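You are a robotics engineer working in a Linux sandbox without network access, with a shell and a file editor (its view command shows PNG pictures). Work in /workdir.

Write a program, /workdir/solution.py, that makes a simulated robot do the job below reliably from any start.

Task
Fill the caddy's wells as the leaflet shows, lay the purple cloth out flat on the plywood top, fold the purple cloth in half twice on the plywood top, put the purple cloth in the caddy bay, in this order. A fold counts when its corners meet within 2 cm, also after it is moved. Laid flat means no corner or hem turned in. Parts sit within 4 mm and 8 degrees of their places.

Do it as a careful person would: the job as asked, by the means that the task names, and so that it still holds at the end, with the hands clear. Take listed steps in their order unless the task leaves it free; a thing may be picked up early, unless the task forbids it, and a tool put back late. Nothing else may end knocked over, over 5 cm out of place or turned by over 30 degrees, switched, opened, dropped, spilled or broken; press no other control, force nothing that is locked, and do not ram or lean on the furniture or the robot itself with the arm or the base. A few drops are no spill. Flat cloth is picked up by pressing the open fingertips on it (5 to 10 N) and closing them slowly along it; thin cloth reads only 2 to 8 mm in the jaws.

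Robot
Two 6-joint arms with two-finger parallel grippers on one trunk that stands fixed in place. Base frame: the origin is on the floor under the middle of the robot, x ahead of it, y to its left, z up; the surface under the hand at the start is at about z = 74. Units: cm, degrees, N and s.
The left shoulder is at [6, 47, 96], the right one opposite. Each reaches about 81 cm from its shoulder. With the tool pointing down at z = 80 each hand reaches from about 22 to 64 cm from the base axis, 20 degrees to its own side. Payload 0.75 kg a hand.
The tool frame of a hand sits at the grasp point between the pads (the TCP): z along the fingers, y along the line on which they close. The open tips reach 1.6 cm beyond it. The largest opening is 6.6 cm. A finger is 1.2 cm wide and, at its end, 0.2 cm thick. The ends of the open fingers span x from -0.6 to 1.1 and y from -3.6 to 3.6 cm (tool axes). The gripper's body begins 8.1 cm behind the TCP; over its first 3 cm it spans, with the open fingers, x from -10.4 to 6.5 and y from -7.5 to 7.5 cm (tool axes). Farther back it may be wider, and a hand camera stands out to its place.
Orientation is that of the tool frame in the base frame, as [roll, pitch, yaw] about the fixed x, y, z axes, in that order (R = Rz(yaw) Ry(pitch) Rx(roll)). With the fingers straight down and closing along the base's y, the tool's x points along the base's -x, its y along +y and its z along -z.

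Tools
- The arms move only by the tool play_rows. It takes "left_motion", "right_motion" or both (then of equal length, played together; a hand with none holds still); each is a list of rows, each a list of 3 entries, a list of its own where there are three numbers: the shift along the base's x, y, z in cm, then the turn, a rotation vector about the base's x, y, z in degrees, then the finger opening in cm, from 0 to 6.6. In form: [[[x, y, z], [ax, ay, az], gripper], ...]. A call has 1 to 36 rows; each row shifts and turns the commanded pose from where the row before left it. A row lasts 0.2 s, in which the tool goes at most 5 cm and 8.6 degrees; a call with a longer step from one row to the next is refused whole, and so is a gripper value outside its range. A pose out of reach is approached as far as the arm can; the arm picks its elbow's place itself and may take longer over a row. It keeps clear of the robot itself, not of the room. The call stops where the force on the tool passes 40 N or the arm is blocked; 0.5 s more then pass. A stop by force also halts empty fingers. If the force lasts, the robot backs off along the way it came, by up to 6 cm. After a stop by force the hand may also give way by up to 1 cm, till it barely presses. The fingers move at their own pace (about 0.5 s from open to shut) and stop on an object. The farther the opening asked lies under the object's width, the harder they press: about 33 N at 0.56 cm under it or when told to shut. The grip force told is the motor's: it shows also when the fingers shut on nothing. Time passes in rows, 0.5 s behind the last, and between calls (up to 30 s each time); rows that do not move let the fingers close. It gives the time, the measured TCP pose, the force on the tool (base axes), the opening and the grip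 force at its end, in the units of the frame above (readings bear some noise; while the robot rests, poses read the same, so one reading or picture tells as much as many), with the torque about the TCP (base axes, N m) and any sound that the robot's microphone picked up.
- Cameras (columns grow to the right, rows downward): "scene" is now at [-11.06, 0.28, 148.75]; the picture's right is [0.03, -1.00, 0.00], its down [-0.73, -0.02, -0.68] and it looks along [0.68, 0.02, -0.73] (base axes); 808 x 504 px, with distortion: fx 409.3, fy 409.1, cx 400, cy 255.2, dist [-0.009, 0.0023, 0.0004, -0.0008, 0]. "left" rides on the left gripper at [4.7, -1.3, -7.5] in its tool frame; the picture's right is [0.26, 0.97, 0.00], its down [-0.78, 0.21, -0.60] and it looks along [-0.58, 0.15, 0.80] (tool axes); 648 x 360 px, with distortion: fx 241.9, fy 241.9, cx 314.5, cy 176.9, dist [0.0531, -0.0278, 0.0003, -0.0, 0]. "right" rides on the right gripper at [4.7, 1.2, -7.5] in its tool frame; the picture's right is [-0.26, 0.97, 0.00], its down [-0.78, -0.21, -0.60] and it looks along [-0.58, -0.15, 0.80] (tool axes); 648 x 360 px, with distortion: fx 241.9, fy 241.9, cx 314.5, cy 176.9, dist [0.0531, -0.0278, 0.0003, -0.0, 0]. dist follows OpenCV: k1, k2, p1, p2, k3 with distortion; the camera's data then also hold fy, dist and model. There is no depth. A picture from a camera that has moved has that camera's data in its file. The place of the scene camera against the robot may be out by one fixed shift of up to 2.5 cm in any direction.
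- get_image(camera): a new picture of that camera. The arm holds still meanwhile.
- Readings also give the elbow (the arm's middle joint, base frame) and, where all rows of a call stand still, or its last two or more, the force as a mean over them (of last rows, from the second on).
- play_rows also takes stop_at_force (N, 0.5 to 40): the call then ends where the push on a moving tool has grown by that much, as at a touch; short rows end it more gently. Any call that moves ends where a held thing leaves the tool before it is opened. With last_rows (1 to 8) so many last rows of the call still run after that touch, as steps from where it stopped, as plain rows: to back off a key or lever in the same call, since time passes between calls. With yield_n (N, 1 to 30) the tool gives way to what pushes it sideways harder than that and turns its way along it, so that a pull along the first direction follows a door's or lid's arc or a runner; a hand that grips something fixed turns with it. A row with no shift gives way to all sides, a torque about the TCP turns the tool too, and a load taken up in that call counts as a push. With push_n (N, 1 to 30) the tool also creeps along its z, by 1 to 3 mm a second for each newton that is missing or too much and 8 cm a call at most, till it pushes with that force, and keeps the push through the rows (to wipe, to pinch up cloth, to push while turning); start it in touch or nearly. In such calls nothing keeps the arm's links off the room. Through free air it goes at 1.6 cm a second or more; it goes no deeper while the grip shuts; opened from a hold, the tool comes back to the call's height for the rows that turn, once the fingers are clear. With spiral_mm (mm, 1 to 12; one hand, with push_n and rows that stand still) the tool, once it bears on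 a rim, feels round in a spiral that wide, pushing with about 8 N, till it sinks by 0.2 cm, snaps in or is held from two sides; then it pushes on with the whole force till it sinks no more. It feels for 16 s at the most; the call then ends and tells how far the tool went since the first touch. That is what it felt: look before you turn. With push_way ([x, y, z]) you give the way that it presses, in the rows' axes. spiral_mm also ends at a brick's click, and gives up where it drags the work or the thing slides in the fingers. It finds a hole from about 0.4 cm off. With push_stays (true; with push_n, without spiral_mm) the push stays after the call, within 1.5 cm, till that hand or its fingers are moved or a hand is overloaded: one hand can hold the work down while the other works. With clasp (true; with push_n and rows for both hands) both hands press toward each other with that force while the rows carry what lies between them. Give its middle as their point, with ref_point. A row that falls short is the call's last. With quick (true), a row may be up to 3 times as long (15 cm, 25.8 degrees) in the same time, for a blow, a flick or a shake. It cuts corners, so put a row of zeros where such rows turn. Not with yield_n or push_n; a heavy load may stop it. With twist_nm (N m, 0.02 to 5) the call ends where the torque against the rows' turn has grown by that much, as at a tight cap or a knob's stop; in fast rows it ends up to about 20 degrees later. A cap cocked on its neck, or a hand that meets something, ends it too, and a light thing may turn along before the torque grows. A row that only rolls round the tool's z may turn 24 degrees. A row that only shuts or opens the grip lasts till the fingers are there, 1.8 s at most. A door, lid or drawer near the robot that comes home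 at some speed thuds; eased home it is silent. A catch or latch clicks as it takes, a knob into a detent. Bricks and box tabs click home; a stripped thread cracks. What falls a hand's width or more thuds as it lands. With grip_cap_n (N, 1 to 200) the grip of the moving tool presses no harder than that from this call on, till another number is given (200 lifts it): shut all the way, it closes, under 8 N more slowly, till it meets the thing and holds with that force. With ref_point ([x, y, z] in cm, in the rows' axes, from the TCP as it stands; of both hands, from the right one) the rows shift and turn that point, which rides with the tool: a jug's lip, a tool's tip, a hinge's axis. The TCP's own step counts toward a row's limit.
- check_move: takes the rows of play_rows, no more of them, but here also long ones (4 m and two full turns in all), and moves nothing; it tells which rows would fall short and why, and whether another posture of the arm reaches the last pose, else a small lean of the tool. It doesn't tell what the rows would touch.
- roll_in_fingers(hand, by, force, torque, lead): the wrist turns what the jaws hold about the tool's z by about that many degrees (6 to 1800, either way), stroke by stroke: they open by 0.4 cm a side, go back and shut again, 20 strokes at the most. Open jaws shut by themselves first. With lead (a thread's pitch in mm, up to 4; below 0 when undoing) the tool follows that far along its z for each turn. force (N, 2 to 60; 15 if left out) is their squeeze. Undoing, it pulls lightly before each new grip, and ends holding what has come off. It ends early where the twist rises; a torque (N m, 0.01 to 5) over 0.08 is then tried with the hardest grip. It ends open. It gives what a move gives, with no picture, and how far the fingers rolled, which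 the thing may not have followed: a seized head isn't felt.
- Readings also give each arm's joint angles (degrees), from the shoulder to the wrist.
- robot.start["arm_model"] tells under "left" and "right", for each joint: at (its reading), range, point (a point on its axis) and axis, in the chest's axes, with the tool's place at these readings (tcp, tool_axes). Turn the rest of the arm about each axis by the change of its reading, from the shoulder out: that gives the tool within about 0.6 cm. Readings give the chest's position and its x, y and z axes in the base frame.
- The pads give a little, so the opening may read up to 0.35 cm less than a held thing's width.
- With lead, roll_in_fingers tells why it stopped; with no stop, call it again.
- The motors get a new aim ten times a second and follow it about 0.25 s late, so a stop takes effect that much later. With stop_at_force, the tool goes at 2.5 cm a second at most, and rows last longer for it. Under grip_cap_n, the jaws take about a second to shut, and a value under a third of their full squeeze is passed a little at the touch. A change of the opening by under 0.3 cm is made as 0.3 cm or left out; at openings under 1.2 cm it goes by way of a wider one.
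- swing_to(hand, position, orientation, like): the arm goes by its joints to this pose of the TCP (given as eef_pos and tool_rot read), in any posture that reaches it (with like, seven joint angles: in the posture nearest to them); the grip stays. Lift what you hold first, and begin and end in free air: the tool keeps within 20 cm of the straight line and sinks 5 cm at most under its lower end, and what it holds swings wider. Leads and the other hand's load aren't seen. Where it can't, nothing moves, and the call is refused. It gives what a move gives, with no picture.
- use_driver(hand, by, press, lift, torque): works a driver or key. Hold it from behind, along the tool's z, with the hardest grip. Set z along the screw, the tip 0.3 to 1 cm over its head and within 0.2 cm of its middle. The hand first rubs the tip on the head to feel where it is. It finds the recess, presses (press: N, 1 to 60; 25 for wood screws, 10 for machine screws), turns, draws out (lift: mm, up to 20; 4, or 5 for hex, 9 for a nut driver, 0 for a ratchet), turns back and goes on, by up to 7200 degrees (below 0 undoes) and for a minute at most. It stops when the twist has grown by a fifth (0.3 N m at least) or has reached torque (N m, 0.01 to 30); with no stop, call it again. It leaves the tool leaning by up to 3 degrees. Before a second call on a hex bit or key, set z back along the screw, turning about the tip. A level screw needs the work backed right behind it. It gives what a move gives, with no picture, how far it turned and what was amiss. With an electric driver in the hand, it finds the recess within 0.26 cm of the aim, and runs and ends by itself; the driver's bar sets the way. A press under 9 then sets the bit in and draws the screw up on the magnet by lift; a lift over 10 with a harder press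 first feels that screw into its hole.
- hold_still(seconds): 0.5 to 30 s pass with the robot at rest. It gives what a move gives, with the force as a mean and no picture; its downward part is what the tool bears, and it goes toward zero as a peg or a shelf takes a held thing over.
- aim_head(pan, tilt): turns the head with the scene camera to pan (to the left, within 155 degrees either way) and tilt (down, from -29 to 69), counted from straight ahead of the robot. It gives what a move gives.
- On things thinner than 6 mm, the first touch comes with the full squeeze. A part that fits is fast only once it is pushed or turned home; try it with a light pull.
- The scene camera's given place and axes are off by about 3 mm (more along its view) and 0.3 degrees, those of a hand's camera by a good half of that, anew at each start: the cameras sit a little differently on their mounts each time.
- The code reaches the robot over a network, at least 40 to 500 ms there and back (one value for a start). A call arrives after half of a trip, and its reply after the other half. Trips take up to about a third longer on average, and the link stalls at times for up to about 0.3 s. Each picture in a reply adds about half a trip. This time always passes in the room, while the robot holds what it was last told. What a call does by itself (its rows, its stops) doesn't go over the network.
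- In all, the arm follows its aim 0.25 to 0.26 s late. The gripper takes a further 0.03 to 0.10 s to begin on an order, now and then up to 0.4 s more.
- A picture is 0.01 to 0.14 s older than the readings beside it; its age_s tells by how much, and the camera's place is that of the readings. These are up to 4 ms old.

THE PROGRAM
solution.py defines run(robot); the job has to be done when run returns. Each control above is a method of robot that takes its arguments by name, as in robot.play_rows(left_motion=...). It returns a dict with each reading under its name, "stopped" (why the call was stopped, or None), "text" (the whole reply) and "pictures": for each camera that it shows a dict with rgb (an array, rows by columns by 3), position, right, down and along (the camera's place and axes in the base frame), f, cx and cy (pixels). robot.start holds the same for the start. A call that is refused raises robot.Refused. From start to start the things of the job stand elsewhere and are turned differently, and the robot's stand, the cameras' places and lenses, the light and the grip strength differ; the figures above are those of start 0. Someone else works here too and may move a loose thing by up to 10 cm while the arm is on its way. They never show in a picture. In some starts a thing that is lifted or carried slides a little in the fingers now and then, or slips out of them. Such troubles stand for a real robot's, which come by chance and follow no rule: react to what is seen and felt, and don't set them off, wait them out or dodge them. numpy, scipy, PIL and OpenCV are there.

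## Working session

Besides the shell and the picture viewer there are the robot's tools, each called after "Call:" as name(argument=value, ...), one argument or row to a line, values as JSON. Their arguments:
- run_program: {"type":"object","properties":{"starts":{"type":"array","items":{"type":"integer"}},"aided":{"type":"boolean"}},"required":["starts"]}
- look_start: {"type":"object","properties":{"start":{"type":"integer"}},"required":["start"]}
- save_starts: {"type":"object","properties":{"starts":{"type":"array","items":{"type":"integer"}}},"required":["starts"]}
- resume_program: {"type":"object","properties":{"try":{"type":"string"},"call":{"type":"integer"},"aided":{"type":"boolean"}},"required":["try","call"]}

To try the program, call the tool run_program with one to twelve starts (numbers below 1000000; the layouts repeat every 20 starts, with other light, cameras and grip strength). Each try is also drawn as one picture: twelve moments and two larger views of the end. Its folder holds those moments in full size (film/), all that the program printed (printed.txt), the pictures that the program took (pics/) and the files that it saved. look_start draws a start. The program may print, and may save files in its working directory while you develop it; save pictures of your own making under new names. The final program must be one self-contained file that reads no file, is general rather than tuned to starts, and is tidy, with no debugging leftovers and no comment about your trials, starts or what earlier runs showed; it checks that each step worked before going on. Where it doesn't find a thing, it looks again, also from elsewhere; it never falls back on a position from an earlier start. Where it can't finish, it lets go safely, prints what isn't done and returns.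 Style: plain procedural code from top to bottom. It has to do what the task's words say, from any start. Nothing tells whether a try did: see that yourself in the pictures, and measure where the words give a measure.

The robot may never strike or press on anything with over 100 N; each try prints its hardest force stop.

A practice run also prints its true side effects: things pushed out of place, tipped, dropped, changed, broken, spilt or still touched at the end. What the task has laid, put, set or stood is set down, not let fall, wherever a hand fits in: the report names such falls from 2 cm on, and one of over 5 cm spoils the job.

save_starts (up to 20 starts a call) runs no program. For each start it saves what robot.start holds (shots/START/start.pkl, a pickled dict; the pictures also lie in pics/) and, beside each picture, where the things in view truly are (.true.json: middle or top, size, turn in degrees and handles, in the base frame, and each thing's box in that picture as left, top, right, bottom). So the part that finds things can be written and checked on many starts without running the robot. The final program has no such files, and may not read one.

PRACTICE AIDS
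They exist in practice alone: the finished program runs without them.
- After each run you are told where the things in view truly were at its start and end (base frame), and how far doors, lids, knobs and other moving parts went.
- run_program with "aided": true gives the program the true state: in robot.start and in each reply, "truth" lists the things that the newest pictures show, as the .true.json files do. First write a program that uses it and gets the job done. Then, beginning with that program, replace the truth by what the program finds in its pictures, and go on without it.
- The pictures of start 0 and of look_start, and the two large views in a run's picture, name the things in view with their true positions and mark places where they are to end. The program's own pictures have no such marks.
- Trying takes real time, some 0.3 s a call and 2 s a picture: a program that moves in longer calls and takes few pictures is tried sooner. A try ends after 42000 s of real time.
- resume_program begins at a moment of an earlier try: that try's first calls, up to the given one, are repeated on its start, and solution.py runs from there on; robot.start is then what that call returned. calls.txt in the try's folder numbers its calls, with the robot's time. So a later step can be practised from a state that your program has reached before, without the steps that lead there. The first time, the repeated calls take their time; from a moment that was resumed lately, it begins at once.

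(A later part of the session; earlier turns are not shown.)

```bash
cd /workdir && cat src/flatten.py
```

```text
# ------------------------------------------------- laying the cloth out flat

# Drawn along the top, the cloth rolls off the flaps that lie under its trailing side by this share of the way.
UNROLLING = 0.38
HOLD_INSET, ROOM_SIZE = 2.5, (100, 130)
ROOM_CORNER = np.array([0.0, -30.0])
CORNER_REACH, BLUNTEST, CURL_OPENING, FARTHEST_PUSH = 20.9, 0.9, 3.0, 61.5
# A corner that curls under hooks in when it lands first in a fold, as the near ones do: the harm at each corner's place.
CURL_HARM, SHARP_CORNER, RIPPLED_HEM = (0.4, 1, 1, 0), 104, 28.85


def as_complex(points):
    return np.asarray(points, float) @ [1, 1j]


def room_maps(job, keep_in_view=True):
    """Over a grid of the top: by how much each place is out of bounds for the cloth, and for the fingers that draw it."""
    points = lattice(range(ROOM_SIZE[0]), range(ROOM_SIZE[1]), [0]) + at_height(ROOM_CORNER, job["table"])
    hidden = 0 if keep_in_view else job["top"][:, 0].min() + 2.5 - near_edge(job)
    edge, leaflet = inside_top(job, points + [hidden, 0, 0]), leaflet_distance(job, points)
    caddy = caddy_local(job, points)[:, 1] - CADDY_HALF[1]
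    reach = np.linalg.norm((points - SHOULDER["left"])[:, :2], axis=1)
    parts = box_distance(caddy_local(job, points)[:, :2], (BAY_END, -CADDY_HALF[1]), CADDY_HALF)
    for_cloth = np.max([0.5 - edge, 1.5 - caddy, 2.5 - leaflet], 0)
    for_fingers = np.max([4.5 - edge, 4 - caddy, 7 - parts, 7 - leaflet, reach - 65, 25 - reach, NEAREST_X - points[:, 0]], 0)
    return [np.maximum(excess, 0).reshape(ROOM_SIZE) for excess in (for_cloth, for_fingers)]


def excess_at(room, places):
    x, y = places.real - ROOM_CORNER[0] + 0.5, places.imag - ROOM_CORNER[1] + 0.5
    return room[np.clip(x.astype(int), 0, ROOM_SIZE[0] - 1), np.clip(y.astype(int), 0, ROOM_SIZE[1] - 1)]


def holds_on(outline):
    """Places near the cloth's rim for a finger, and for every fifth degree sixteen of them that would push little cloth ahead."""
    places = outline - HOLD_INSET * normals_of(outline, 8)
    places = np.vstack([places[::3]] + [tip["xy"] + direction(tip["inward"]) * HOLD_INSET / math.sin(math.radians(max(tip["angle"], 50) / 2))
                                        for tip in tips_of(outline) for _ in range(3)])
    places = places[depths_in(outline, places) > HOLD_INSET - 0.5]
    ways = np.array([direction(way) for way in range(0, 360, 5)])
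    ahead = depths_in(outline[::4], (places[:, None] + 7.5 * ways).reshape(-1, 2)).reshape(-1, len(ways))
    pushed = ndimage.maximum_filter1d(ahead, 17, mode="wrap")
    table = []
    for way, excess in zip(ways, pushed.T):
        fit = np.flatnonzero(excess <= max(0, excess.min()))
        fit = fit[np.argsort(places[fit] @ turned(way, 90))]
        table.append(fit[np.linspace(0, len(fit) - 1, 16).round().astype(int)])
    return places, np.array(table)


def cloth_model(job, outline, was_flat, within=1.2):
    """The cloth as the planner sees it: rim points with their normals and what they lack, and holds, all from its middle.

    The robot's platform hides the near strip of the top; a cloth that was flat is taken to be so there."""
    seen = (outline[:, 0] > PLATFORM[1][0] + 6) | (inside_top(job, outline) > 1.2)
    squares = squares_for(outline, seen)
    lacks = np.array([ndimage.uniform_filter1d(lacks_of(outline, *square), 3, mode="wrap") for square in squares])
    lack = np.where(lacks.max(0) > np.where(seen, within, 12 if was_flat else 2), lacks.max(0), 0)
    if not lack.any():
        corners = box_corners(*squares[0], (CLOTH_SIDE, CLOTH_SIDE))
        outline = np.linspace(corners, np.roll(corners, -1, 0), 120, endpoint=False, axis=1).reshape(-1, 2)
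        lack, lacks = np.zeros(len(outline)), np.zeros((1, len(outline)))
    middle = middle_of(outline)
    rank = 10 * lack + np.linalg.norm(outline - middle, axis=1)
    picks = [group[np.argmax(rank[group])] for group in np.array_split(np.arange(len(outline)), 30)]
    places, table = holds_on(outline)
    rim, normal, holds = as_complex(outline[picks] - middle), as_complex(normals_of(outline)[picks]), as_complex(places - middle)
    under = (rim - holds[:, None]) / normal
    over_flap = np.abs(under - np.clip(under.real, 0, lacks[0, picks])) < 1.8
    pinned = (over_flap & (lacks[0, picks] > 2)) @ ((normal[:, None] / normal).real > 0.7)
    return {"middle": as_complex(middle), "square": squares[0], "lacks": lack, "rim": rim, "normal": normal, "lack": lack[picks],
            "holds": holds, "table": table, "beside": np.argmin(np.abs(under), 1), "unrolling": UNROLLING * np.where(pinned, 0.3, 1),
            "spread": 11.5 * (area_of(outline) / CLOTH_SIDE ** 2) ** 0.25}


def tried_slides(cloth, rooms, goal, period, plans):
    """The cost of each plan of three slides (heading against the cloth, choice of hold, length), and each slide's ends and spin."""
    count = len(plans)
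    middle, spin = np.full(count, cloth["middle"]), np.ones(count, complex)
    opened, cost, ends = np.zeros((count, len(cloth["rim"]))), np.zeros(count), []
    wanted = np.where(cloth["lack"] > 0, 1.2 * cloth["lack"] + 1.2, 0)
    for weight, (way, choice, length) in zip((1, 1, 2), plans.transpose(1, 2, 0)):
        index = cloth["table"][np.round(way / 5).astype(int) % 72, np.clip(choice * 16, 0, 15).astype(int)]
        length = np.where(length > 2, length, 0)
        rim = cloth["rim"] + cloth["normal"] * np.minimum(opened, cloth["lack"])
        hold = cloth["holds"][index] + (rim - cloth["rim"])[np.arange(count), cloth["beside"][index]]
        pull, start = spin * np.exp(1j * np.radians(way)), middle + spin * hold
        off, first, travel = np.angle(spin * hold / pull), spin, 0
        for share in (1 / 3, 2 / 3, 1):
            before, facing = middle[:, None] + spin[:, None] * rim, spin[:, None] * cloth["normal"]
            swung = 2 * np.arctan(np.tan(off / 2) * np.exp(-share * length * np.abs(hold) / (np.abs(hold) ** 2 + cloth["spread"] ** 2)))
            finger, spin = start + pull * length * share, first * np.exp(1j * (swung - off))
            middle = finger - spin * hold
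            after = middle[:, None] + spin[:, None] * rim
            travel = travel - ((after - before) * facing.conj()).real
            outside = excess_at(rooms[0], after).max(1)
            cost += 0.15 * outside + 0.15 * outside ** 2 + 10 * (length > 0) * excess_at(rooms[1], finger)
        opened += cloth["unrolling"][index] * np.maximum(travel - 3, 0)
        left = np.sqrt(np.maximum(wanted - opened, 0)).sum(1)
        astray = (np.abs(middle + spin * (as_complex(cloth["square"][0]) - cloth["middle"]) - as_complex(goal[0]))
                  + 0.3 * np.abs(wrap(cloth["square"][1] + np.degrees(np.angle(spin)) - goal[1], period)))
        stretched = np.maximum(np.abs(finger - as_complex(SHOULDER["left"][:2])) - FARTHEST_PUSH, 0)
        cost += (length > 0) * (0.5 + 0.02 * length + 10 * excess_at(rooms[1], start) + 10 * stretched)
        cost += weight * (left + 0.02 * astray) if wanted.any() else astray * (0.1 if weight == 1 else 1.0)
        ends.append(np.c_[start, finger, spin])
    return cost + 1000 * (plans[:, 0, 2] <= 2), ends


def best_slide(job, cloth, goal, period=90):
    """Start, end and spin of the first slide of the best plan, which is bred from random ones."""
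    rooms, chance = room_maps(job, cloth["lacks"].any()), np.random.default_rng(int(10 * job["time"]))
    plans = chance.random((15000, 3, 3)) * [360, 1, 40] - [0, 0, 4]
    plans[::2, 2, 2] = plans[::4, 1, 2] = 0
    for width in (1.0, 1.0, 0.7, 0.7, 0.5, 0.3, 0.2, 0.1):
        parents = plans[np.argsort(tried_slides(cloth, rooms, goal, period, plans)[0])[:int(30 + 400 * width)]]
        plans = parents[chance.integers(len(parents), size=5000)]
        plans += chance.normal(size=plans.shape) * [20, 0.25, 5] * width * (chance.random((5000, 3, 1)) < 0.7)
        fresh = chance.random((5000, 3)) < 0.15 * width
        plans[fresh] = chance.random((fresh.sum(), 3)) * [360, 1, 40] - [0, 0, 4]
        plans = np.vstack([parents, plans])
    cost, ends = tried_slides(cloth, rooms, goal, period, plans)
    job["plan"] = [e[np.argmin(cost)] for e in ends]  # DEV
    note("plan", cost.min(), [e.round(0).tolist() for e in job["plan"]])
    start, end, spin = ends[0][np.argmin(cost)]
    return np.array([start.real, start.imag]), np.array([end.real, end.imag]), np.angle(spin, deg=True)


def closer_tip(job, tip):
    """The tip of the cloth as the left hand's camera sees it; None if there is none near its place."""
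    rot = pinch_rot(job, "left", tip["xy"], tip["inward"], range(0, 360, 30))[1]
    outline, seen, _ = close_outline(job, "left", tip["xy"], 21, rot)
    tips = [(np.linalg.norm(near["xy"] - tip["xy"]) + abs(wrap(near["inward"] - tip["inward"])) / 20 + near["angle"] / 50, near)
            for near in (tips_of(outline, 3, 150) if seen.any() else []) if seen[near["index"]]]
    cost, near = min(tips, key=lambda choice: choice[0], default=(np.inf, None))
    note("closer", cost, near and near["xy"] - tip["xy"])
    return near if cost < 12 else None


def pinch_tip(job, tip):
    """Pinch the cloth just inside a tip, wider and farther in each time. Gives the hand's orientation if it holds, else None."""
    inward = direction(tip["inward"])
    cost, rot = pinch_rot(job, "left", tip["xy"] + 3 * inward, tip["inward"], range(0, 360, 15))
    for opening in (4.6, 5.6, FULL_OPEN) if cost < 90 else ():
        pose = tip_pose(job, tip["xy"] + inward * (opening / 2 + 0.6), 0, rot)
        move(job, "left", [raised(pose, 4), raised(pose, 0.2)], opening, step=3)
        if gather(job, ["left"], 6):
            return rot
        move(job, "left", [raised(pose, 3)])
    move(job, "left", [raised(aimed_pose(job, "left"), 6)], FULL_OPEN)
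    return None


def draw_out(job, lifting, azimuth):
    """Lift the held cloth through these poses and on till it hangs free, and draw it out on the top. Gives where it was let go, or None."""
    way = direction(0 if abs(azimuth) <= 90 else 180)
    laying = tool_rot(wrap(azimuth, 180))
    middle = np.array([np.clip(job["top"][:, 0].min() + 24, 47, 53), job["top"][:, 1].max() - 15])
    path = [reaching_pose(job, "left", middle + way * far, height, laying) for far, height in ((-23.5, 39), (-4.5, 21), (14.5, 3), (17.5, 1))]
    note("lay", way, middle, [round(joint_margin(joints_at(job, "left", *p))) for p in path])
    held = carry(job, {"left": lifting + path}, step=4.2)
    let_go(job, ["left"], way, 3.5)
    return middle + 17.5 * way if held else None


def hang_and_lay(job, tip):
    """Pinch the cloth at a tip and draw it out with its flaps underneath. Gives where the tip was left, or None."""
    tip = closer_tip(job, tip)
    rot = None if tip is None else pinch_tip(job, tip)
    if rot is None:
        return None
    lifted = reaching_pose(job, "left", fingertips(job, "left")[:2], 16, rot)
    return draw_out(job, [lifted], wrap(180 + heading(-rot[:, 0]) - tip["inward"]))


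def best_tip(job, outline, last, aside):
    """The tip to lift the cloth by: sharp, within reach, and far from where it was last held or else from its middle.

    With aside, it is the one farthest from the cloth's longest chord instead."""
    anchor = middle_of(outline) - 3 if last is None else last
    room, tips = room_maps(job)[1], tips_of(outline, bluntest=175)
    first = outline[np.argmax(np.linalg.norm(outline - middle_of(outline), axis=1))]
    across = turned(unit(outline[np.argmax(np.linalg.norm(outline - first, axis=1))] - first), 90)
    return max(tips, key=lambda tip: (2 * abs((tip["xy"] - first) @ across) if aside else np.linalg.norm(tip["xy"] - anchor))
               - tip["angle"] / 20 - 3 * excess_at(room, as_complex([tip["xy"] + 3 * direction(tip["inward"])]))[0])


def tuck_of(outline, cloth, aim):
    """Of the stretches of the rim that are turned in, the one that faces most nearly toward aim: its heading, middle and width."""
    normals, ways, lacks = as_complex(normals_of(outline)), np.arange(0, 360, 3), cloth["lacks"]
    shares = np.exp(-(wrap(np.angle(normals, deg=True) - ways[:, None]) / 15) ** 2) * lacks ** 2
    weights = shares.sum(1)
    peaks = np.flatnonzero((weights == ndimage.maximum_filter1d(weights, 15, mode="wrap")) & (weights > 0.4 * weights.max()))
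    share = shares[peaks[np.argmin(np.abs(wrap(ways[peaks] - aim)))]]
    facing, middle = np.angle(share @ normals, deg=True), middle_of(outline)
    far = np.average(outline - middle, 0, share) @ direction(facing)
    return facing, middle + far * direction(facing), lacks[share > 0.2 * share.max()].max()


def corner_of(_, cloth, aim):
    """Of the corners of the cloth's square, the one that points most nearly toward aim: its heading, place and no width."""
    middle, yaw = cloth["square"]
    facing = aim + wrap(yaw + 45 - aim, 90)
    return facing, middle + CORNER_REACH * direction(facing), 0.0


def bring_round(job, outline, part_of, aim, goal, facing):
    """Slide the cloth till the part of its rim that now faces toward aim lies near the goal with that facing.

    Gives that part's heading, place and width, and the outline; or None."""
    for _ in range(10):
        cloth = cloth_model(job, outline, False, 0.8)
        if part_of is tuck_of and not cloth["lack"].any():
            break
        aim, place, width = part_of(outline, cloth, aim)
        note("tuck", aim, place, width, "goal", goal)
        if abs(wrap(aim - facing)) < 22 and np.linalg.norm(place - goal) < 6.5:
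            return aim, place, width, outline
        start, end, spin = best_slide(job, dict(cloth, lack=0 * cloth["lack"], square=(place, aim)), (goal, facing), 360)
        slide(job, start, end)
        aim, outline = aim + spin, look_at_cloth(job)
        if outline is None:
            break
        _see(job, area_of(outline) / 900, 0, -1)  # DEV
    return None


def bring_to_edge(job, outline, part_of, aim):
    x = max(near_edge(job) + 23, 45)
    return bring_round(job, outline, part_of, aim, np.array([x, left_edge(job, x) - 5]), 90)


def open_over_edge(job, outline, aim):
    """Push a tucked stretch of the rim over the top's left edge, let it drop open there, and draw the cloth back.

    A wide flap is left alone, for its weight would pull the cloth off the top."""
    brought = bring_to_edge(job, outline, tuck_of, aim)
    if brought is not None and brought[2] < 9.5 and area_of(brought[3]) > 0.8 * CLOTH_SIDE ** 2:
        aim, place, width, outline = brought
        start = place - direction(aim) * (np.clip(width, 2, 7) + 6.1)
        end = np.array([place[0], left_edge(job, place[0]) - 2.3])
        shove(job, start, aim - 90, wrap(90 - aim), end, np.clip(width - 1, 4, 6))
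        opposite = end - [0, np.max((start - outline) @ direction(aim)) - 4]
        slide(job, opposite, opposite - [0, 20])


def corner_view(job, corner, azimuths):
    """The handiest pose from which the left hand's camera sees a corner aslant, looking along one of these azimuths; or None."""
    views = []
    for azimuth in azimuths:
        for distance, tilt in ((23, 22), (29, 22), (35, 22), (29, 32)):
            pose = viewing_pose(job, "left", at_height(corner, job["table"]), distance, tool_rot(azimuth, tilt))
            q = joints_at(job, "left", *pose)
            if joint_margin(q) > 2 and q[2] < 143 and clearance(job, pose[0] + hand_points(FULL_OPEN) @ pose[1].T).min() > 2.5:
                views.append((distance + 0.3 * tilt + 0.05 * np.abs(q - job["left"]["q"]).max(), pose))
    return min(views, key=lambda view: view[0], default=(0, None))[1]


def meeting_of_hems(points, corner, inward):
    """Where the two hems meet, of which these points show the straight parts, and the direction into the cloth there; or None."""
    for width in (2.5, 0.8):
        starts, ways = [], []
        for along in (inward - 45, inward + 45):
            local = turned(points - corner, -along)
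            local = local[(np.abs(local[:, 1]) < width) & (local[:, 0] > 4.3) & (local[:, 0] < 13)]
            if len(local) < 10:
                return None
            middle = local.mean(0)
            slope = (local[:, 0] - middle[0]) @ local[:, 1] / (np.sum((local[:, 0] - middle[0]) ** 2) + 10)
            starts.append(corner + turned(middle, along))
            ways.append(turned(unit([1, slope]), along))
        corner = starts[0] + ways[0] * np.linalg.solve(np.c_[ways[0], -ways[1]], starts[1] - starts[0])[0]
        inward = heading(ways[0] + ways[1])
    return corner, inward


def look_at_corner(job, corner, inward, turns):
    """Look at a corner, turned by one of these angles from its inward direction.

    Gives where its hems meet, the direction inward, how far the tip falls short of there, and the picture; or None."""
    pose = corner_view(job, corner + 2 * direction(inward), inward + np.array(turns))
    if pose is None:
        return None
    cross_to(job, "left", pose, FULL_OPEN, rest=2)
    resync(job, ["left"])
    outline, seen, cam = outline_in_hand(job, "left")
    met = meeting_of_hems(outline[seen], corner, inward)
    if met is None:
        return None
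    gaps = np.linalg.norm(outline - met[0], axis=1)
    note("corner", met[0], met[1], "short", gaps.min(), "view", wrap(heading(-pose[1][:, 0]) - inward), seen[np.argmin(gaps)]); _corner_truth(job, met[0])
    return (*met, gaps.min(), cam) if seen[np.argmin(gaps)] else None


def corner_faults(job, square, passed, bluntest):
    """Look at the corners from outside or from the side, where a raised tip falls short like one that is turned in.

    Gives the heading of the first such corner, or None; and the headings of those that have passed, now or before."""
    middle, yaw = square
    facings = sorted(yaw + 45 + 90 * np.arange(4), key=lambda facing: abs(wrap(facing - 90)))
    passed = [facing for facing in facings if any(abs(wrap(facing - old)) < 45 for old in passed)]
    for facing in facings:
        corner = middle + CORNER_REACH * direction(facing)
        on_top = min(corner[0] - near_edge(job), inside_top(job, corner)) > -2
        sight = look_at_corner(job, corner, facing + 180, range(-90, 91, 15)) if on_top and facing not in passed else None
        if sight and sight[2] > bluntest:
            return facing, passed
        passed += [facing] * bool(sight)
    return None, passed


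def curl_down(job, x, edge):
    """Draw the corner that hangs over the top's edge back with one fingertip, while the other bends it down along the top's side."""
    rot = rot_x(-18) @ tool_rot(0)
    poses = [(np.array([x, edge + out, job["table"] + high]) - rot @ (TIP + [0, CURL_OPENING / 2, 0]), rot)
             for out, high in ((-2.5, 6), (-2, 1), (1, 0.3), (1, -0.7))]
    cross_to(job, "left", poses[0], CURL_OPENING, rest=2)
    resync(job, ["left"])
    move(job, "left", poses[1:2], step=2)
    arrive(job, {"left": poses[2]}, 0.25, 2, step=1)
    move(job, "left", poses[3:], step=0.5)
    stroke(job, ["left"], 6, CURL_OPENING, [0, -1.0, 0])
    _curling(job, edge)  # DEV
    stroke(job, ["left"], 6, FULL_OPEN, rot[:, 1] * (CURL_OPENING - FULL_OPEN) / 2 - [0, 0.7, 0])
    _curling(job, edge)  # DEV
    pose = aimed_pose(job, "left")
    move(job, "left", [(pose[0] + [0, 1, 2], rot), raised(pose, 8)], rest=2)
    resync(job, ["left"])


def dress_corner(job, outline, aim):
    """Open out the corner that points toward aim by bending it down at the top's left edge. Gives whether it got there."""
    brought = bring_to_edge(job, outline, corner_of, aim)
    sight = brought and look_at_corner(job, brought[1], brought[0] + 180, (180, 165, 195))
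    if sight:
        corner, inward, _, cam = sight
        edge = edge_in_hand(job, cam, corner[0], 3)
        shove(job, corner + 9.3 * direction(inward), wrap(inward + 90), wrap(-90 - inward), np.array([corner[0], edge - 2.3]), 2.3)
        curl_down(job, corner[0], edge)
        outline = look_at_cloth(job)
    if sight and outline is not None:
        opposite = outline[np.argmin(outline[:, 1])]
        start = opposite + 4 * unit(middle_of(outline) - opposite)
        slide(job, start, start - [0, 12])
    return brought is not None


def only_corners_lack(outline, cloth):
    corners = box_corners(*cloth["square"], (CLOTH_SIDE, CLOTH_SIDE))
    lacking = outline[cloth["lacks"] > 0] if cloth["lacks"].any() else corners
    return cloth["lacks"].max() < 3.5 and np.linalg.norm(lacking[:, None] - corners, axis=2).min(1).max() < 8


def hem_survey(job, middle, yaw):
    """How round the corners look from inside, anticlockwise from the far left one, and the length of the shorter side hem."""
    roundness, lengths = [], []
    for side in (1, -1):
        outline, seen, _ = close_outline(job, "left", middle + direction(yaw + 90) * side * 14.5, 28, tool_rot(yaw + 90 * side))
        points = turned(outline[seen] - middle, -yaw)
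        lengths += [np.ptp([edge_along(points, 0, end * (HALF - 0.3), side * 12, 16) for end in (-1, 1)])]
        tips = [tip for tip in (tips_of(outline, 1.5, 150) if seen.any() else []) if seen[tip["index"]]]
        for end in (side, -side):
            corner = middle + turned([end * HALF, side * HALF], yaw)
            roundness += [min((tip["angle"] for tip in tips if np.linalg.norm(tip["xy"] - corner) < 3.5), default=0)]
    note("SURVEY", np.array(roundness), np.array(lengths)); _gaps(job, "survey")
    return np.maximum(np.array(roundness) - SHARP_CORNER, 0), np.nan_to_num(lengths, nan=CLOTH_SIDE).min()


def ready_to_fold(job, outline, square, goal):
    """Whether the flat cloth will fold well as it lies. If not, turn its curled corners to the far side, or draw out its ripples."""
    middle, yaw = square
    roundness, length = hem_survey(job, middle, yaw)
    harms = [np.roll(roundness, quarters) @ CURL_HARM for quarters in range(4)]
    if harms[0] > min(harms) + 5:
        bring_round(job, outline, corner_of, yaw - 45 - 90 * np.argmin(harms), goal[0] + CORNER_REACH * direction(-45), -45)
    elif length < RIPPLED_HEM:
        start = middle + direction(yaw) * (HALF - HOLD_INSET)
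        slide(job, start, start + direction(yaw) * 5)
    else:
        return True
    return False


def lay_flat(job, goal):
    """Open the cloth out and bring it to where it can be folded. Gives its middle and yaw there, or None."""
    least, idle, lays, last, lack, cures, dressings, passed, leeway, surveys = np.inf, 0, 0, None, np.inf, 0, 0, [], 9, 0
    for _ in range(70):
        if job["time"] > DEV_LIMIT: return None  # DEV
        outline = look_at_cloth(job)
        if outline is None:
            return None
        share = area_of(outline) / CLOTH_SIDE ** 2
        span = 2 * cv2.minEnclosingCircle(outline.astype(np.float32))[1]
        _see(job, share, span, idle)  # DEV
        stuck = idle >= (2 if share < 0.55 else 3 if share < 0.76 else 7)
        if stuck or share < 0.28 or (0 <= lays < 3 and share < 0.55 and span < 37):
            last = hang_and_lay(job, best_tip(job, outline, last, stuck and share < 0.6))
            least, idle, lays, lack, cures, passed = np.inf, 0, max(lays, 0) + 1, np.inf, 0, []
            continue
        cloth = cloth_model(job, outline, lack == 0, 1.6 if lack == 0 else min(1.1 + 0.12 * cures, 1.35))
        if lack == 0 and cloth["lack"].any():
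            passed = []
        if dressings < 6 and only_corners_lack(outline, cloth):
            facing, passed = corner_faults(job, cloth["square"], passed, BLUNTEST + 0.1 * dressings)
            note("FAULT", facing, passed)
            if facing is not None:
                passed = [old + 90 - facing for old in passed] * dress_corner(job, outline, facing)
                least, idle, lack, dressings = np.inf, 0, np.inf, dressings + 1
                continue
            if len(passed) == 4:
                cloth = cloth_model(job, outline, True, 1.8)
        lack = np.sqrt(cloth["lack"]).sum()
        note("lack", lack, cloth["lack"].max(), cloth["square"])
        if lack == 0:
            note("place", cloth["square"][0] - goal[0], cloth["square"][1], place_cost(job, *cloth["square"]), goal[2], leeway)
            if place_cost(job, *cloth["square"]) < goal[2] + leeway:
                if surveys == 3 or ready_to_fold(job, outline, cloth["square"], goal):
                    return cloth["square"]
                surveys += 1
                continue
            leeway = min(leeway + 2, 25)
        idle = 0 if lack < (0.88 if share > 0.6 else 0.94) * least or lack == 0 else idle + 1
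        least, lays, last = min(least, lack), -1, None
        if idle >= (1 if cures else 2) and share > 0.76 and cloth["lack"].max() < (10.5 if share > 0.82 else 6.5):
            open_over_edge(job, outline, -90 if cures else 90)
            cures, passed = cures + 1, []
        else:
            start, end, spin = best_slide(job, cloth, goal)
            slide(job, start, end)
            passed = [old + spin for old in passed if lack == 0]
    return None
```

```bash
cd /workdir && cat src/main.py src/fold.py src/packet.py
```

```text
# ------------------------------------------------------------ the whole job


def measures(box, least, most):
    note("measures", box and box[2])
    return box is not None and np.all(box[2] > least) and np.all(box[2] < most)


def fold_twice(job, middle, yaw, slack):
    """Fold the flat cloth in half and, if its layers have come out even, once more. Gives its box then, or None."""
    _gaps(job, "flat")  # DEV
    strip = box_on_top(job) if fold_once(job, middle, yaw) else None
    _gaps(job, "fold1")  # DEV
    if strip: note('STRIP', box_from_above(job, strip)[0])  # DEV
    box = fold_again(job, strip, THICKEST[2] + slack) if measures(strip, (13.3, 28.3), (16.3, 31.2)) else None
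    box = box and measured_box(job, box)[0]
    _gaps(job, "fold2")  # DEV
    return box


def fold_and_stow(job):
    """Lay the cloth flat, fold it and put it in the bay, beginning anew where a step goes wrong. Gives what isn't done."""
    undone, box = "the cloth is not laid flat, folded and put in the bay", None
    for slack in (0, 0, 0.01, 0.02, 0.5, 0.5, 0.5):
        park(job, "left")
        track_caddy(job, scene_look(job))
        quarters = 0
        if not measures(box, 12.5, 17.5):
            flat = lay_flat(job, folding_place(job))
            note("FLAT", flat)
            if flat is None:
                break
            undone, box, quarters = "the cloth is not folded and put in the bay", fold_twice(job, *flat, slack), 2
        if measures(box, 12.5, 17.5):
            if put_in_bay(job, box, quarters, THICKEST[4] + slack):
                if not settle_in_bay(job, box[2]):
                    return "the folded cloth doesn't lie well in the bay"
                return None if measures(box, 13.3, 16.3) else "the corners of the cloth in the bay may not meet"
            undone, box = "the folded cloth is not in the bay", box_on_top(job)
    return undone


def do_job(job):
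    """Gives what isn't done, or None."""
    move_together(job, {hand: [(PARK[hand], tool_rot(0))] for hand in HANDS}, step=4.8, turn=8)
    if not find_caddy(job):
        return "nothing is done, for the caddy wasn't found"
    if job["robot"].truth: _shift(job)  # DEV
    for hand in HANDS:
        if not any(calibrate(job, hand) for _ in range(2)):
            return f"nothing is done, for the {hand} hand couldn't see the caddy"
        park(job, hand)
    if job["v"]["skip"]: job["seated"] = set(PARTS)  # DEV
    if not fill_wells(job):
        return "the cloth is untouched, and these parts are not in their wells: " + ", ".join(sorted(set(PARTS) - job["seated"]))
    park(job, "right")
    return fold_and_stow(job)


def run(robot):
    robot = _Spy(robot)  # DEV
    job = new_job(robot)
    job["v"] = _variant(job)  # DEV
    try:
        undone = do_job(job)
        for hand in HANDS:
            park(job, hand)
    except robot.Refused as refusal:
        undone = f"the job was broken off, for a move was refused ({refusal})"
    print("Not done: " + undone if undone else "Done.")
    note("END", undone); _gaps(job, "end")


# --------------------------------------------------------- folding the cloth

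# A cloth pinched on its line of symmetry hangs folded in half, and stays so when it is drawn out along the top.
SIDES = {"left": 1, "right": -1}
# The way of the fingertips in such a lay: how far short of its end, and how high.
LAYING = ((23.5, 16.6), (22.5, 14.3), (13, 11.6), (8, 7.6), (3.2, 3.5), (1.2, 1.9), (0, 0.9))
# A narrow pinch raises a single sharp ridge. A pressing hand tips forward, so the pinch is set a little beyond the middle.
PINCH_OPENING, PINCH_LEAD = 4.1, 0.15


def hem_pinches(job, middle, yaw):
    """For each hand the cost and the orientation of a pinch at the middle of the hem on its side."""
    return {hand: pinch_rot(job, hand, middle + direction(yaw + 90) * side * (HALF - 1.5), yaw + 90, (0, -8, 8, -16))
            for hand, side in SIDES.items()}


def place_cost(job, middle, yaw):
    corners = np.c_[box_corners(middle, yaw, (CLOTH_SIDE, CLOTH_SIDE)), [job["table"]] * 4]
    hem = np.linspace(corners[2], corners[3], 12)
    return (sum(cost for cost, _ in hem_pinches(job, middle, yaw).values()) + 0.3 * abs(yaw)
            + 3 * max(0, near_edge(job) - corners[:, 0].min()) ** 2 + 0.5 * max(0, job["top"][:, 0].min() + 1 - corners[:, 0].min())
            + 20 * max(0, 1 - caddy_distance(job, hem).min()))


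def folding_place(job):
    """The middle and yaw at which the flat cloth is best reached by both hands, with a little room for error, and its cost."""
    first = np.array([near_edge(job) - 1, caddy_point(job["caddy"], 0, CADDY_HALF[1], 0)[1]]) + HALF
    costs = {(x, y): place_cost(job, first + (x, y), 0) for x in range(-1, 11) for y in range(1, 8)}
    spots = [(np.mean([costs[x + dx, y + dy] for dx in (-1, 0, 1) for dy in (-1, 0, 1)]), x, y) for x in range(10) for y in range(2, 7)]
    _, x, y = min(spots)
    return first + (x, y), 0.0, costs[x, y]


def hem_middle(job, hand, middle, yaw, rot):
    """The place for this hand's pinch, between the near and the far hem as its own camera sees them; None if it doesn't."""
    side = SIDES[hand]
    outline, seen, _ = close_outline(job, hand, middle + direction(yaw + 90) * (1.5 + side * 11.5), 28, rot)
    points = turned(outline[seen] - middle, -yaw)
    near, far = (edge_along(points, 0, end * (HALF - 0.3), side * 12, 16) for end in (-1, 1))
    hems = np.array([edge_along(points, 1, side * HALF, end * 6, 6) for end in (-1, 1)])
    note("hem", hand, near, far, hems, "width", far - near)
    if not (np.isfinite(far - near) and np.isfinite(hems).any()):
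        return None
    return middle + turned([(near + far) / 2 + PINCH_LEAD, np.nanmean(hems) - side * (1.2 + 1.2 * abs(rot[2, 0]))], yaw)


def pinch_hems(job, middle, yaw, rots):
    """Pinch the middles of the left and the right hem. Gives the two places, or None."""
    spots = {hand: hem_middle(job, hand, middle, yaw, rots[hand]) for hand in ("right", "left")}
    if any(spot is None for spot in spots.values()):
        return None
    _spots(job, spots)  # DEV
    empty, places = list(HANDS), {}
    for force in (10, 16):
        touch_down(job, {hand: tip_pose(job, spots[hand], 0, rots[hand]) for hand in empty}, PINCH_OPENING, 0.12)
        gather(job, empty, force)
        _flaps(job, "gathered 1", HANDS, yaw)  # DEV
        places |= {hand: (spots[hand] + fingertips(job, hand)[:2]) / 2 for hand in empty}
        lift_off(job, {hand: tip_pose(job, places[hand], 1.5, rots[hand]) for hand in empty})
        _flaps(job, "tent 1", HANDS, yaw)  # DEV
        empty = [hand for hand in HANDS if not holds_cloth(job, [hand])]
        if not empty:
            return places
    let_go(job, HANDS, np.zeros(2), FULL_OPEN)
    return None


def fold_once(job, middle, yaw):
    """Fold the flat cloth in half with both hands. Gives whether they held it to the end."""
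    rots = {hand: rot for hand, (_, rot) in hem_pinches(job, middle, yaw).items()}
    park(job, "left")
    spots = pinch_hems(job, middle, yaw, rots)
    held = spots is not None
    if held:
        line = spots["left"] - spots["right"]
        centre, half = (spots["left"] + spots["right"]) / 2, np.linalg.norm(line) / 2 + 0.15
        end = np.array([max(NEAREST_X + 1.5 + abs(rots["right"][2, 0]), near_edge(job) + 1.5), centre[1] + 1])
        stops = [(centre, heading(line), LAYING[0][1])] + [(end + [short, 0], 90, height) for short, height in LAYING]
        paths = {hand: [reaching_pose(job, hand, xy + side * half * direction(along), height, rot_z(along - heading(line)) @ rots[hand])
                        for xy, along, height in stops] for hand, side in SIDES.items()}
        held = carry(job, {hand: path[:3] for hand, path in paths.items()}, step=2.8, rest=1)
        _flaps(job, "hang 1", HANDS, 0)  # DEV
        held = held and carry(job, {hand: path[3:] for hand, path in paths.items()}, step=2.2, rest=1)
        _flaps(job, "laid 1", HANDS, 0)  # DEV
        let_go(job, HANDS, 0.8 * direction(180), 2.0)
    park(job, "right")
    return held


# -------------------------------------- the second fold, and into the bay

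# All layers of a folded cloth are held only by their faces, where they stand out over the top's left edge.
HEM_OVERHANG, JAWS_OUT, FACE_LEAN, FACE_OPENING = 2.0, 0.25, 75, 6.0
# The jaws count the layers at the corners: a tip that is turned in makes one more. The most that one, two and four layers read.
THICKEST = {1: 0.18, 2: 0.29, 4: 0.45}
# The upper half is laid so much longer than the lower, for it creeps back when the cloth is carried.
UPPER_LEAD = 0.45
# A fresh fold stands up in a loop. Fingers that press this far from the packet's middle keep clear of it.
CLEAR_OF_LOOP = (1, -2)
# The way of the fingertips in the second fold: as shares of their reach from its line, along and up, and the tool's lean.
TURNING = ((0.8, 0.27, 50), (0.5, 0.55, 25), (0.0, 0.82, -5), (-0.5, 0.62, -35), (-0.88, 0.28, -45))
# How far right of the bay's middle the folded cloth's edge is seen when it lies in the middle.
SEEN_IN_BAY = 8.65


def folded_box(outline):
    """Middle, yaw (within 45 degrees) and the sides along x and y of the rectangle that fits the outline."""
    yaw = wrap(cv2.minAreaRect(outline.astype(np.float32))[2], 90)
    low, high = np.percentile(turned(outline, -yaw), [4, 96], axis=0)
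    return turned((low + high) / 2, yaw), yaw, high - low


def fitted_box(points, box):
    """The box made to fit these points of its rim; a side that they don't show stays where it is."""
    middle, yaw, size = box

    def misses(values, scale):
        local = turned(points - middle, -yaw - values[4])
        gaps = np.c_[values[:2] - local, local - values[2:4]]
        ranked = np.sort(gaps, 1)
        return np.r_[ranked[:, 3] * (ranked[:, 2] < -1.0), 0.3 * scale * (values - np.r_[-size / 2, size / 2, 0])]

    values = np.r_[-size / 2, size / 2, 0]
    for scale in (1.0, 0.3):
        values = least_squares(misses, values, args=(scale,), loss="cauchy", f_scale=scale).x
    return middle + turned((values[:2] + values[2:4]) / 2, yaw + values[4]), yaw + values[4], values[2:4] - values[:2]


def box_from_above(job, box, azimuth=0):
    """The box of the folded cloth as the left hand's camera sees it, or None; and the picture. Of a strip it sees the open side."""
    outline, seen, cam = close_outline(job, "left", box[0] + [5.0 if box[2][1] > 22 else -0.5, 0], 33, tool_rot(azimuth))
    if seen.sum() < 60:
        return None, cam
    if seen.mean() > 0.9:
        box = folded_box(outline)
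    box = fitted_box(outline[seen], box)
    note("box", box, seen.mean())
    return box, cam


def box_on_top(job):
    """The box of the folded cloth as the head sees it, or None."""
    outline = look_at_cloth(job)
    return None if outline is None else folded_box(outline)


def measured_box(job, expected):
    """The box from above and the picture; where the cloth doesn't lie as expected, the head looks for it first."""
    box, cam = box_from_above(job, expected)
    if box is None or np.abs(box[2] - expected[2]).max() > 2 or np.linalg.norm(box[0] - expected[0]) > 4:
        box = box_on_top(job)
        note("LOOK AGAIN", expected, box)
        if box is not None:
            box, cam = box_from_above(job, box)
    return box, cam


def edge_place(job, box):
    """The place on the top's left edge where the folded cloth is pushed over it."""
    x = max(box[0][0], 35.0, near_edge(job) + 10)
    return np.array([x, left_edge(job, x)])


def hang_over_edge(job, box, quarters, overhang):
    """Turn the folded cloth by so many quarter turns and push its left end over the top's edge. Gives its box there and the edge's y, or None."""
    length, (x, edge) = box[2][1], edge_place(job, box)
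    for count in range(-quarters, 4):
        (middle, yaw, size), turns_left = box, max(-count, 0)
        swing, end = 100 * (turns_left > 0), np.array([x, edge + overhang - 7 - 6 * turns_left])
        press = np.array(CLEAR_OF_LOOP) if turns_left == 2 else turned([0, length / 2 - 7], swing)
        shove(job, middle + turned(press, yaw), yaw, swing - yaw, end)
        box, cam = measured_box(job, (end - turned(press, swing), 0.0, size))
        if box is None or abs(box[2][1] - length) > 4:
            return None
        middle, yaw, size = box
        if turns_left:
            _gaps(job, "turned")  # DEV
            continue
        box = (middle + turned([0, (length - size[1]) / 2], yaw), yaw, np.array([size[0], length]))
        edge = edge_in_hand(job, cam, middle[0], 9.5)
        note("overhang", box[0][1] + length / 2 - edge, yaw, "seen", middle[1] + size[1] / 2 - edge); _gaps(job, "shoved")
        if abs(box[0][1] + length / 2 - edge - overhang) < 0.37 + 0.11 * count and abs(yaw) < 4 + count:
            return box, edge
    return None


def face_pose(job, xy, height, yaw, lean, slant):
    """The pose with the fingertips at this place, pointing down and to the right by lean and away from the robot by slant."""
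    rot = rot_z(yaw) @ rot_x(-lean) @ tool_rot(0, slant)
    return at_height(xy, job["table"] + height) - rot @ TIP, rot


def below_rim(job, spot, gap, height, yaw, lean, slant):
    """The pose with the lower of the open fingertips this far outside the top's edge, and this high."""
    pos, rot = face_pose(job, spot + [0, gap + 0.5 * abs(math.sin(math.radians(slant)))], height, yaw, lean, slant)
    return pos - rot[:, 1] * FACE_OPENING / 2, rot


def easiest(job, choices, poses_of):
    """The choice whose poses are least awkward for the left hand; each choice begins with its own cost."""
    costs = [choice[0] + sum(max(awkwardness(job, "left", pose, 1.0) - 5, 0) for pose in poses_of(*choice[1:])) for choice in choices]
    note("easiest", min(costs), choices[int(np.argmin(costs))])
    return choices[int(np.argmin(costs))][1:]


def face_attitude(job, spot, yaw, slants):
    """The handiest lean, and the handiest of these slants, for a grip at this spot of the edge."""
    choices = [(0.3 * abs(lean - FACE_LEAN) + 0.1 * slant, lean, slant) for lean in range(45, 81, 5) for slant in slants]
    return easiest(job, choices, lambda lean, slant: [below_rim(job, spot, 4, -2.3, yaw, lean, slant)])


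def grip_faces(job, spot, attitude):
    """Close the left hand on the cloth that stands out at this spot of the edge, the lower finger rising along the top's side."""
    cross_to(job, "left", below_rim(job, spot, 4, 2.5, *attitude), FACE_OPENING)
    move(job, "left", [below_rim(job, spot, 4, -2.3, *attitude)], step=2.5)
    arrive(job, {"left": below_rim(job, spot, 1.2, -2.3, *attitude)}, 0.25, 2, step=1.5)
    low = below_rim(job, spot, JAWS_OUT, -1.9, *attitude)
    move(job, "left", [low], step=0.6, rest=1)
    _flaps(job, "open", ["left"], attitude[0], True)  # DEV
    drift = face_pose(job, spot + [0, JAWS_OUT], 0.4, *attitude)[0] - low[0]
    play(job, "left", [(drift / 5, np.zeros(3), grip) for grip in (5.0, 4.0, 3.0, 2.0, 1.0)] + still_rows(0, 2), grip_cap_n=200)
    _flaps(job, "shut", ["left"], attitude[0], True)  # DEV


def leave_faces(job, spot, attitude):
    """Open the left hand at this spot of the edge and take it away, leaving the cloth as it lies."""
    set_grip(job, "left", 2.0)
    move(job, "left", [below_rim(job, spot, 1.2, -2.3, *attitude)], FACE_OPENING, step=0.6, rest=2)
    move(job, "left", [below_rim(job, spot, 4, height, *attitude) for height in (-2.3, 2.5)], step=2.5)


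def release_faces(job, way):
    """Open the fingers a little and draw them off the cloth along way, level at first."""
    set_grip(job, "left", job["left"]["opening"] + 1.3)
    pose = aimed_pose(job, "left")
    move(job, "left", [(pose[0] + at_height(way * far, high), pose[1]) for far, high in ((1.5, 0.5), (3.0, 2.5), (3.0, 8))], step=1.5)


def lifting_path(job, yaw, slant):
    """The poses in which the cloth is lifted from a grip at the edge."""
    spot = fingertips(job, "left")[:2]
    return [face_pose(job, spot - direction(yaw + 90) * far, high, yaw, lean, slant)
            for far, high, lean in ((1.75, 5, 45), (6, 11.5, 22), (12, 18, 12))]


def unfold(job, spot, attitude):
    """Work the jaws outward from their grip till they hold only what stands out farthest, and draw the cloth out by that."""
    out, stride = 0.8, 0.3
    for _ in range(14):
        out += stride
        set_grip(job, "left", 2.0)
        move(job, "left", [face_pose(job, spot + [0, out], 0.2, *attitude)], step=0.5, rest=1)
        set_grip(job, "left", 0, 3)
        note("UNFOLD", out, fingertips(job, "left")[1] - spot[1], job["left"]["opening"])
        if not holds_cloth(job, ["left"]):
            stride = -0.2
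        elif stride < 0 or job["left"]["opening"] < THICKEST[1]:
            break
    draw_out(job, lifting_path(job, attitude[0], attitude[2]), 0)


def take_by_faces(job, box, quarters, overhang, across, slants, thickest):
    """Push the folded cloth over the edge and grip it there, so far across from its middle line. Gives its box and the hand's slant.

    The corners on that side are felt first; if they are too thick, the cloth is unfolded. Gives None then, or if the grip fails."""
    for turns in (quarters, 0, 0):
        placed = hang_over_edge(job, box, turns, overhang)
        if placed is None:
            return None
        box, edge = placed
        yaw, along = box[1], direction(box[1] + 90)
        lines = [box[0] + turned([far, 0], yaw) for far in (math.copysign(box[2][0] / 2 - 1.3, across), across)]
        corners, spot = (line + along * (edge - line[1]) / along[1] for line in lines)
        attitude = (yaw, *face_attitude(job, corners, yaw, (0, 10, 20, -10)))
        grip_faces(job, corners, attitude)
        note("GAUGE", job["left"]["opening"], thickest); _gaps(job, "gauge")
        if job["left"]["opening"] > thickest:
            unfold(job, corners, attitude)
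            return None
        leave_faces(job, corners, attitude)
        lean, slant = face_attitude(job, spot, yaw, slants)
        grip_faces(job, spot, (yaw, lean, slant))
        if THINNEST_HOLD < job["left"]["opening"] < 2.0:
            return box, slant
        release_faces(job, along)
    return None


def resting_corner(job, middle, yaw):
    """Where the head sees the far corner of the strip's right end, in the strip's axes."""
    outline = outline_of(scene_look(job), job["table"] + 0.2)
    points = np.zeros((0, 2)) if outline is None else turned(outline - middle, -yaw)
    return np.array([edge_along(points, 0, HALF / 2, 4 - HALF, 3), edge_along(points, 1, -HALF, 3.5, 3)])


def fold_again(job, box, thickest):
    """Turn the strip's left half over onto its right half. Gives the box where it should then lie, or None."""
    taken = take_by_faces(job, box, 0, HEM_OVERHANG, 2.0, (0, 10, 20), thickest)
    if taken is None:
        return None
    (middle, yaw, size), slant = taken
    along, tips = direction(yaw + 90), fingertips(job, "left")[:2]
    reach = (tips - middle) @ along
    line, corner = tips - reach * along, resting_corner(job, middle, yaw)
    arc = [face_pose(job, line + along * far * reach, high * reach, yaw, lean, slant) for far, high, lean in TURNING]
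    carry(job, {"left": arc[:3]}, step=2.2, rest=1)
    drift = turned(np.nan_to_num(resting_corner(job, middle, yaw) - corner), yaw)
    note("DRIFT", drift); _flaps(job, "arc 2", ["left"], yaw)
    held = carry(job, {"left": [(pos + at_height(drift, 0), rot) for pos, rot in arc[3:]]}, step=2.2)
    arrive(job, {"left": face_pose(job, line + drift - along * (reach + UPPER_LEAD), 1.5, yaw, TURNING[-1][2], slant)}, 0.25, 2, step=1.5)
    _flaps(job, "laid 2", ["left"], yaw, True)  # DEV
    release_faces(job, -along)
    return (middle + drift - along * HALF / 2, yaw, np.array([size[0], HALF])) if held else None


def bay_middle(job):
    return caddy_point(job["caddy"], (BAY_END + WALL - CADDY_HALF[0]) / 2, 0, 0)[:2]


def leaning_pose(job, xy, height, yaw, lean, slant):
    """A face pose that leans more where the arm's reach demands it."""
    poses = [face_pose(job, xy, height, yaw, more, slant) for more in range(lean, 88, 3)]
    return max(poses, key=lambda pose: min(joint_margin(joints_at(job, "left", *pose)), 1))


def bay_path(job, grip, short, slant):
    """The poses in which the hanging cloth is set down at the bay's right side and laid back; grip is where it is held, from its middle."""
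    yaw, hanging = job["caddy"]["yaw"], HALF / 2 + grip[1] - 0.5
    end = bay_middle(job) + turned(grip + [0, short - 1.0], yaw)
    stops = ((12, hanging + 5.5, 12), (12, hanging + 1.2, 12), (7, hanging - 1.5, 20), (3.5, hanging - 4.5, 28), (1, 4.5 + 0.3 * short, 36), (0, 2.0 + 0.5 * short, 42))
    return [leaning_pose(job, end - direction(yaw + 90) * far, high, yaw, lean, slant) for far, high, lean in stops]


def put_in_bay(job, box, quarters, thickest):
    """Take the folded cloth by its open end, so many quarter turns from the left, and lay it in the bay. Gives whether the hand held it."""
    overhang, across = HEM_OVERHANG + 0.2, -1.8
    spot, grip = edge_place(job, box) + [across, 0], np.array([across, box[2][1] / 2 - overhang + JAWS_OUT])
    choices = [(0.1 * abs(slant) + 3 * short + 0.1 * math.degrees(math.asin(-bay_path(job, grip, short, slant)[1][1][1, 2])), short, slant)
               for short in (0, 1, 2, 3) for slant in range(-20, 41, 10)]
    short, slant = easiest(job, choices, lambda *choice: bay_path(job, grip, *choice) + [below_rim(job, spot, 4, -2.3, 0, 50, choice[1])])
    taken = take_by_faces(job, box, quarters, overhang, across, [slant], thickest)
    if taken is None:
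        return False
    (middle, yaw, _), _ = taken
    along, spot = direction(yaw + 90), fingertips(job, "left")[:2]
    note("grip", grip, turned(spot - middle, -yaw), short, slant)
    track_caddy(job, scene_look(job))
    path, laying = lifting_path(job, yaw, slant), bay_path(job, turned(spot - middle, -yaw), short, slant)
    halfway = leaning_pose(job, np.mean([path[-1][0], laying[0][0]], 0)[:2], 18, yaw, 12, slant)
    held = carry(job, {"left": path + [halfway, laying[0]]}, step=3, rest=2)
    _flaps(job, "hung 3", ["left"], 0, True)  # DEV
    held = held and carry(job, {"left": laying[1:3]}, step=1.4, rest=1)
    _flaps(job, "landed 3", ["left"], 0, True)  # DEV
    held = held and carry(job, {"left": laying[3:]}, step=1.6, rest=2)
    _flaps(job, "laid 3", ["left"], 0, True)  # DEV
    release_faces(job, 0.6 * along)
    return held


def settle_in_bay(job, size):
    """Draw the folded cloth off the bay's left wall if it lies on that. Gives whether it then lies in the bay."""
    for tries_left in (2, 1, 0):
        box, _ = box_from_above(job, (bay_middle(job), job["caddy"]["yaw"], size), -90)
        if box is None:
            return False
        right = box[0] - turned([0, box[2][1] / 2], box[1])
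        offset = turned(right - bay_middle(job), -job["caddy"]["yaw"]) + [0, SEEN_IN_BAY]
        note("in bay", offset, box); _gaps(job, "bay")
        if not (tries_left and 1.2 < offset[1] < 8):
            break
        park(job, "left")
        way = direction(job["caddy"]["yaw"] - 90)
        slide(job, right - 2.5 * way, right + (offset[1] - 2.5) * way, "right", 1.3)
        park(job, "right")
    return np.abs(offset).max() < 2.3 and box[2].max() < 18.5
```

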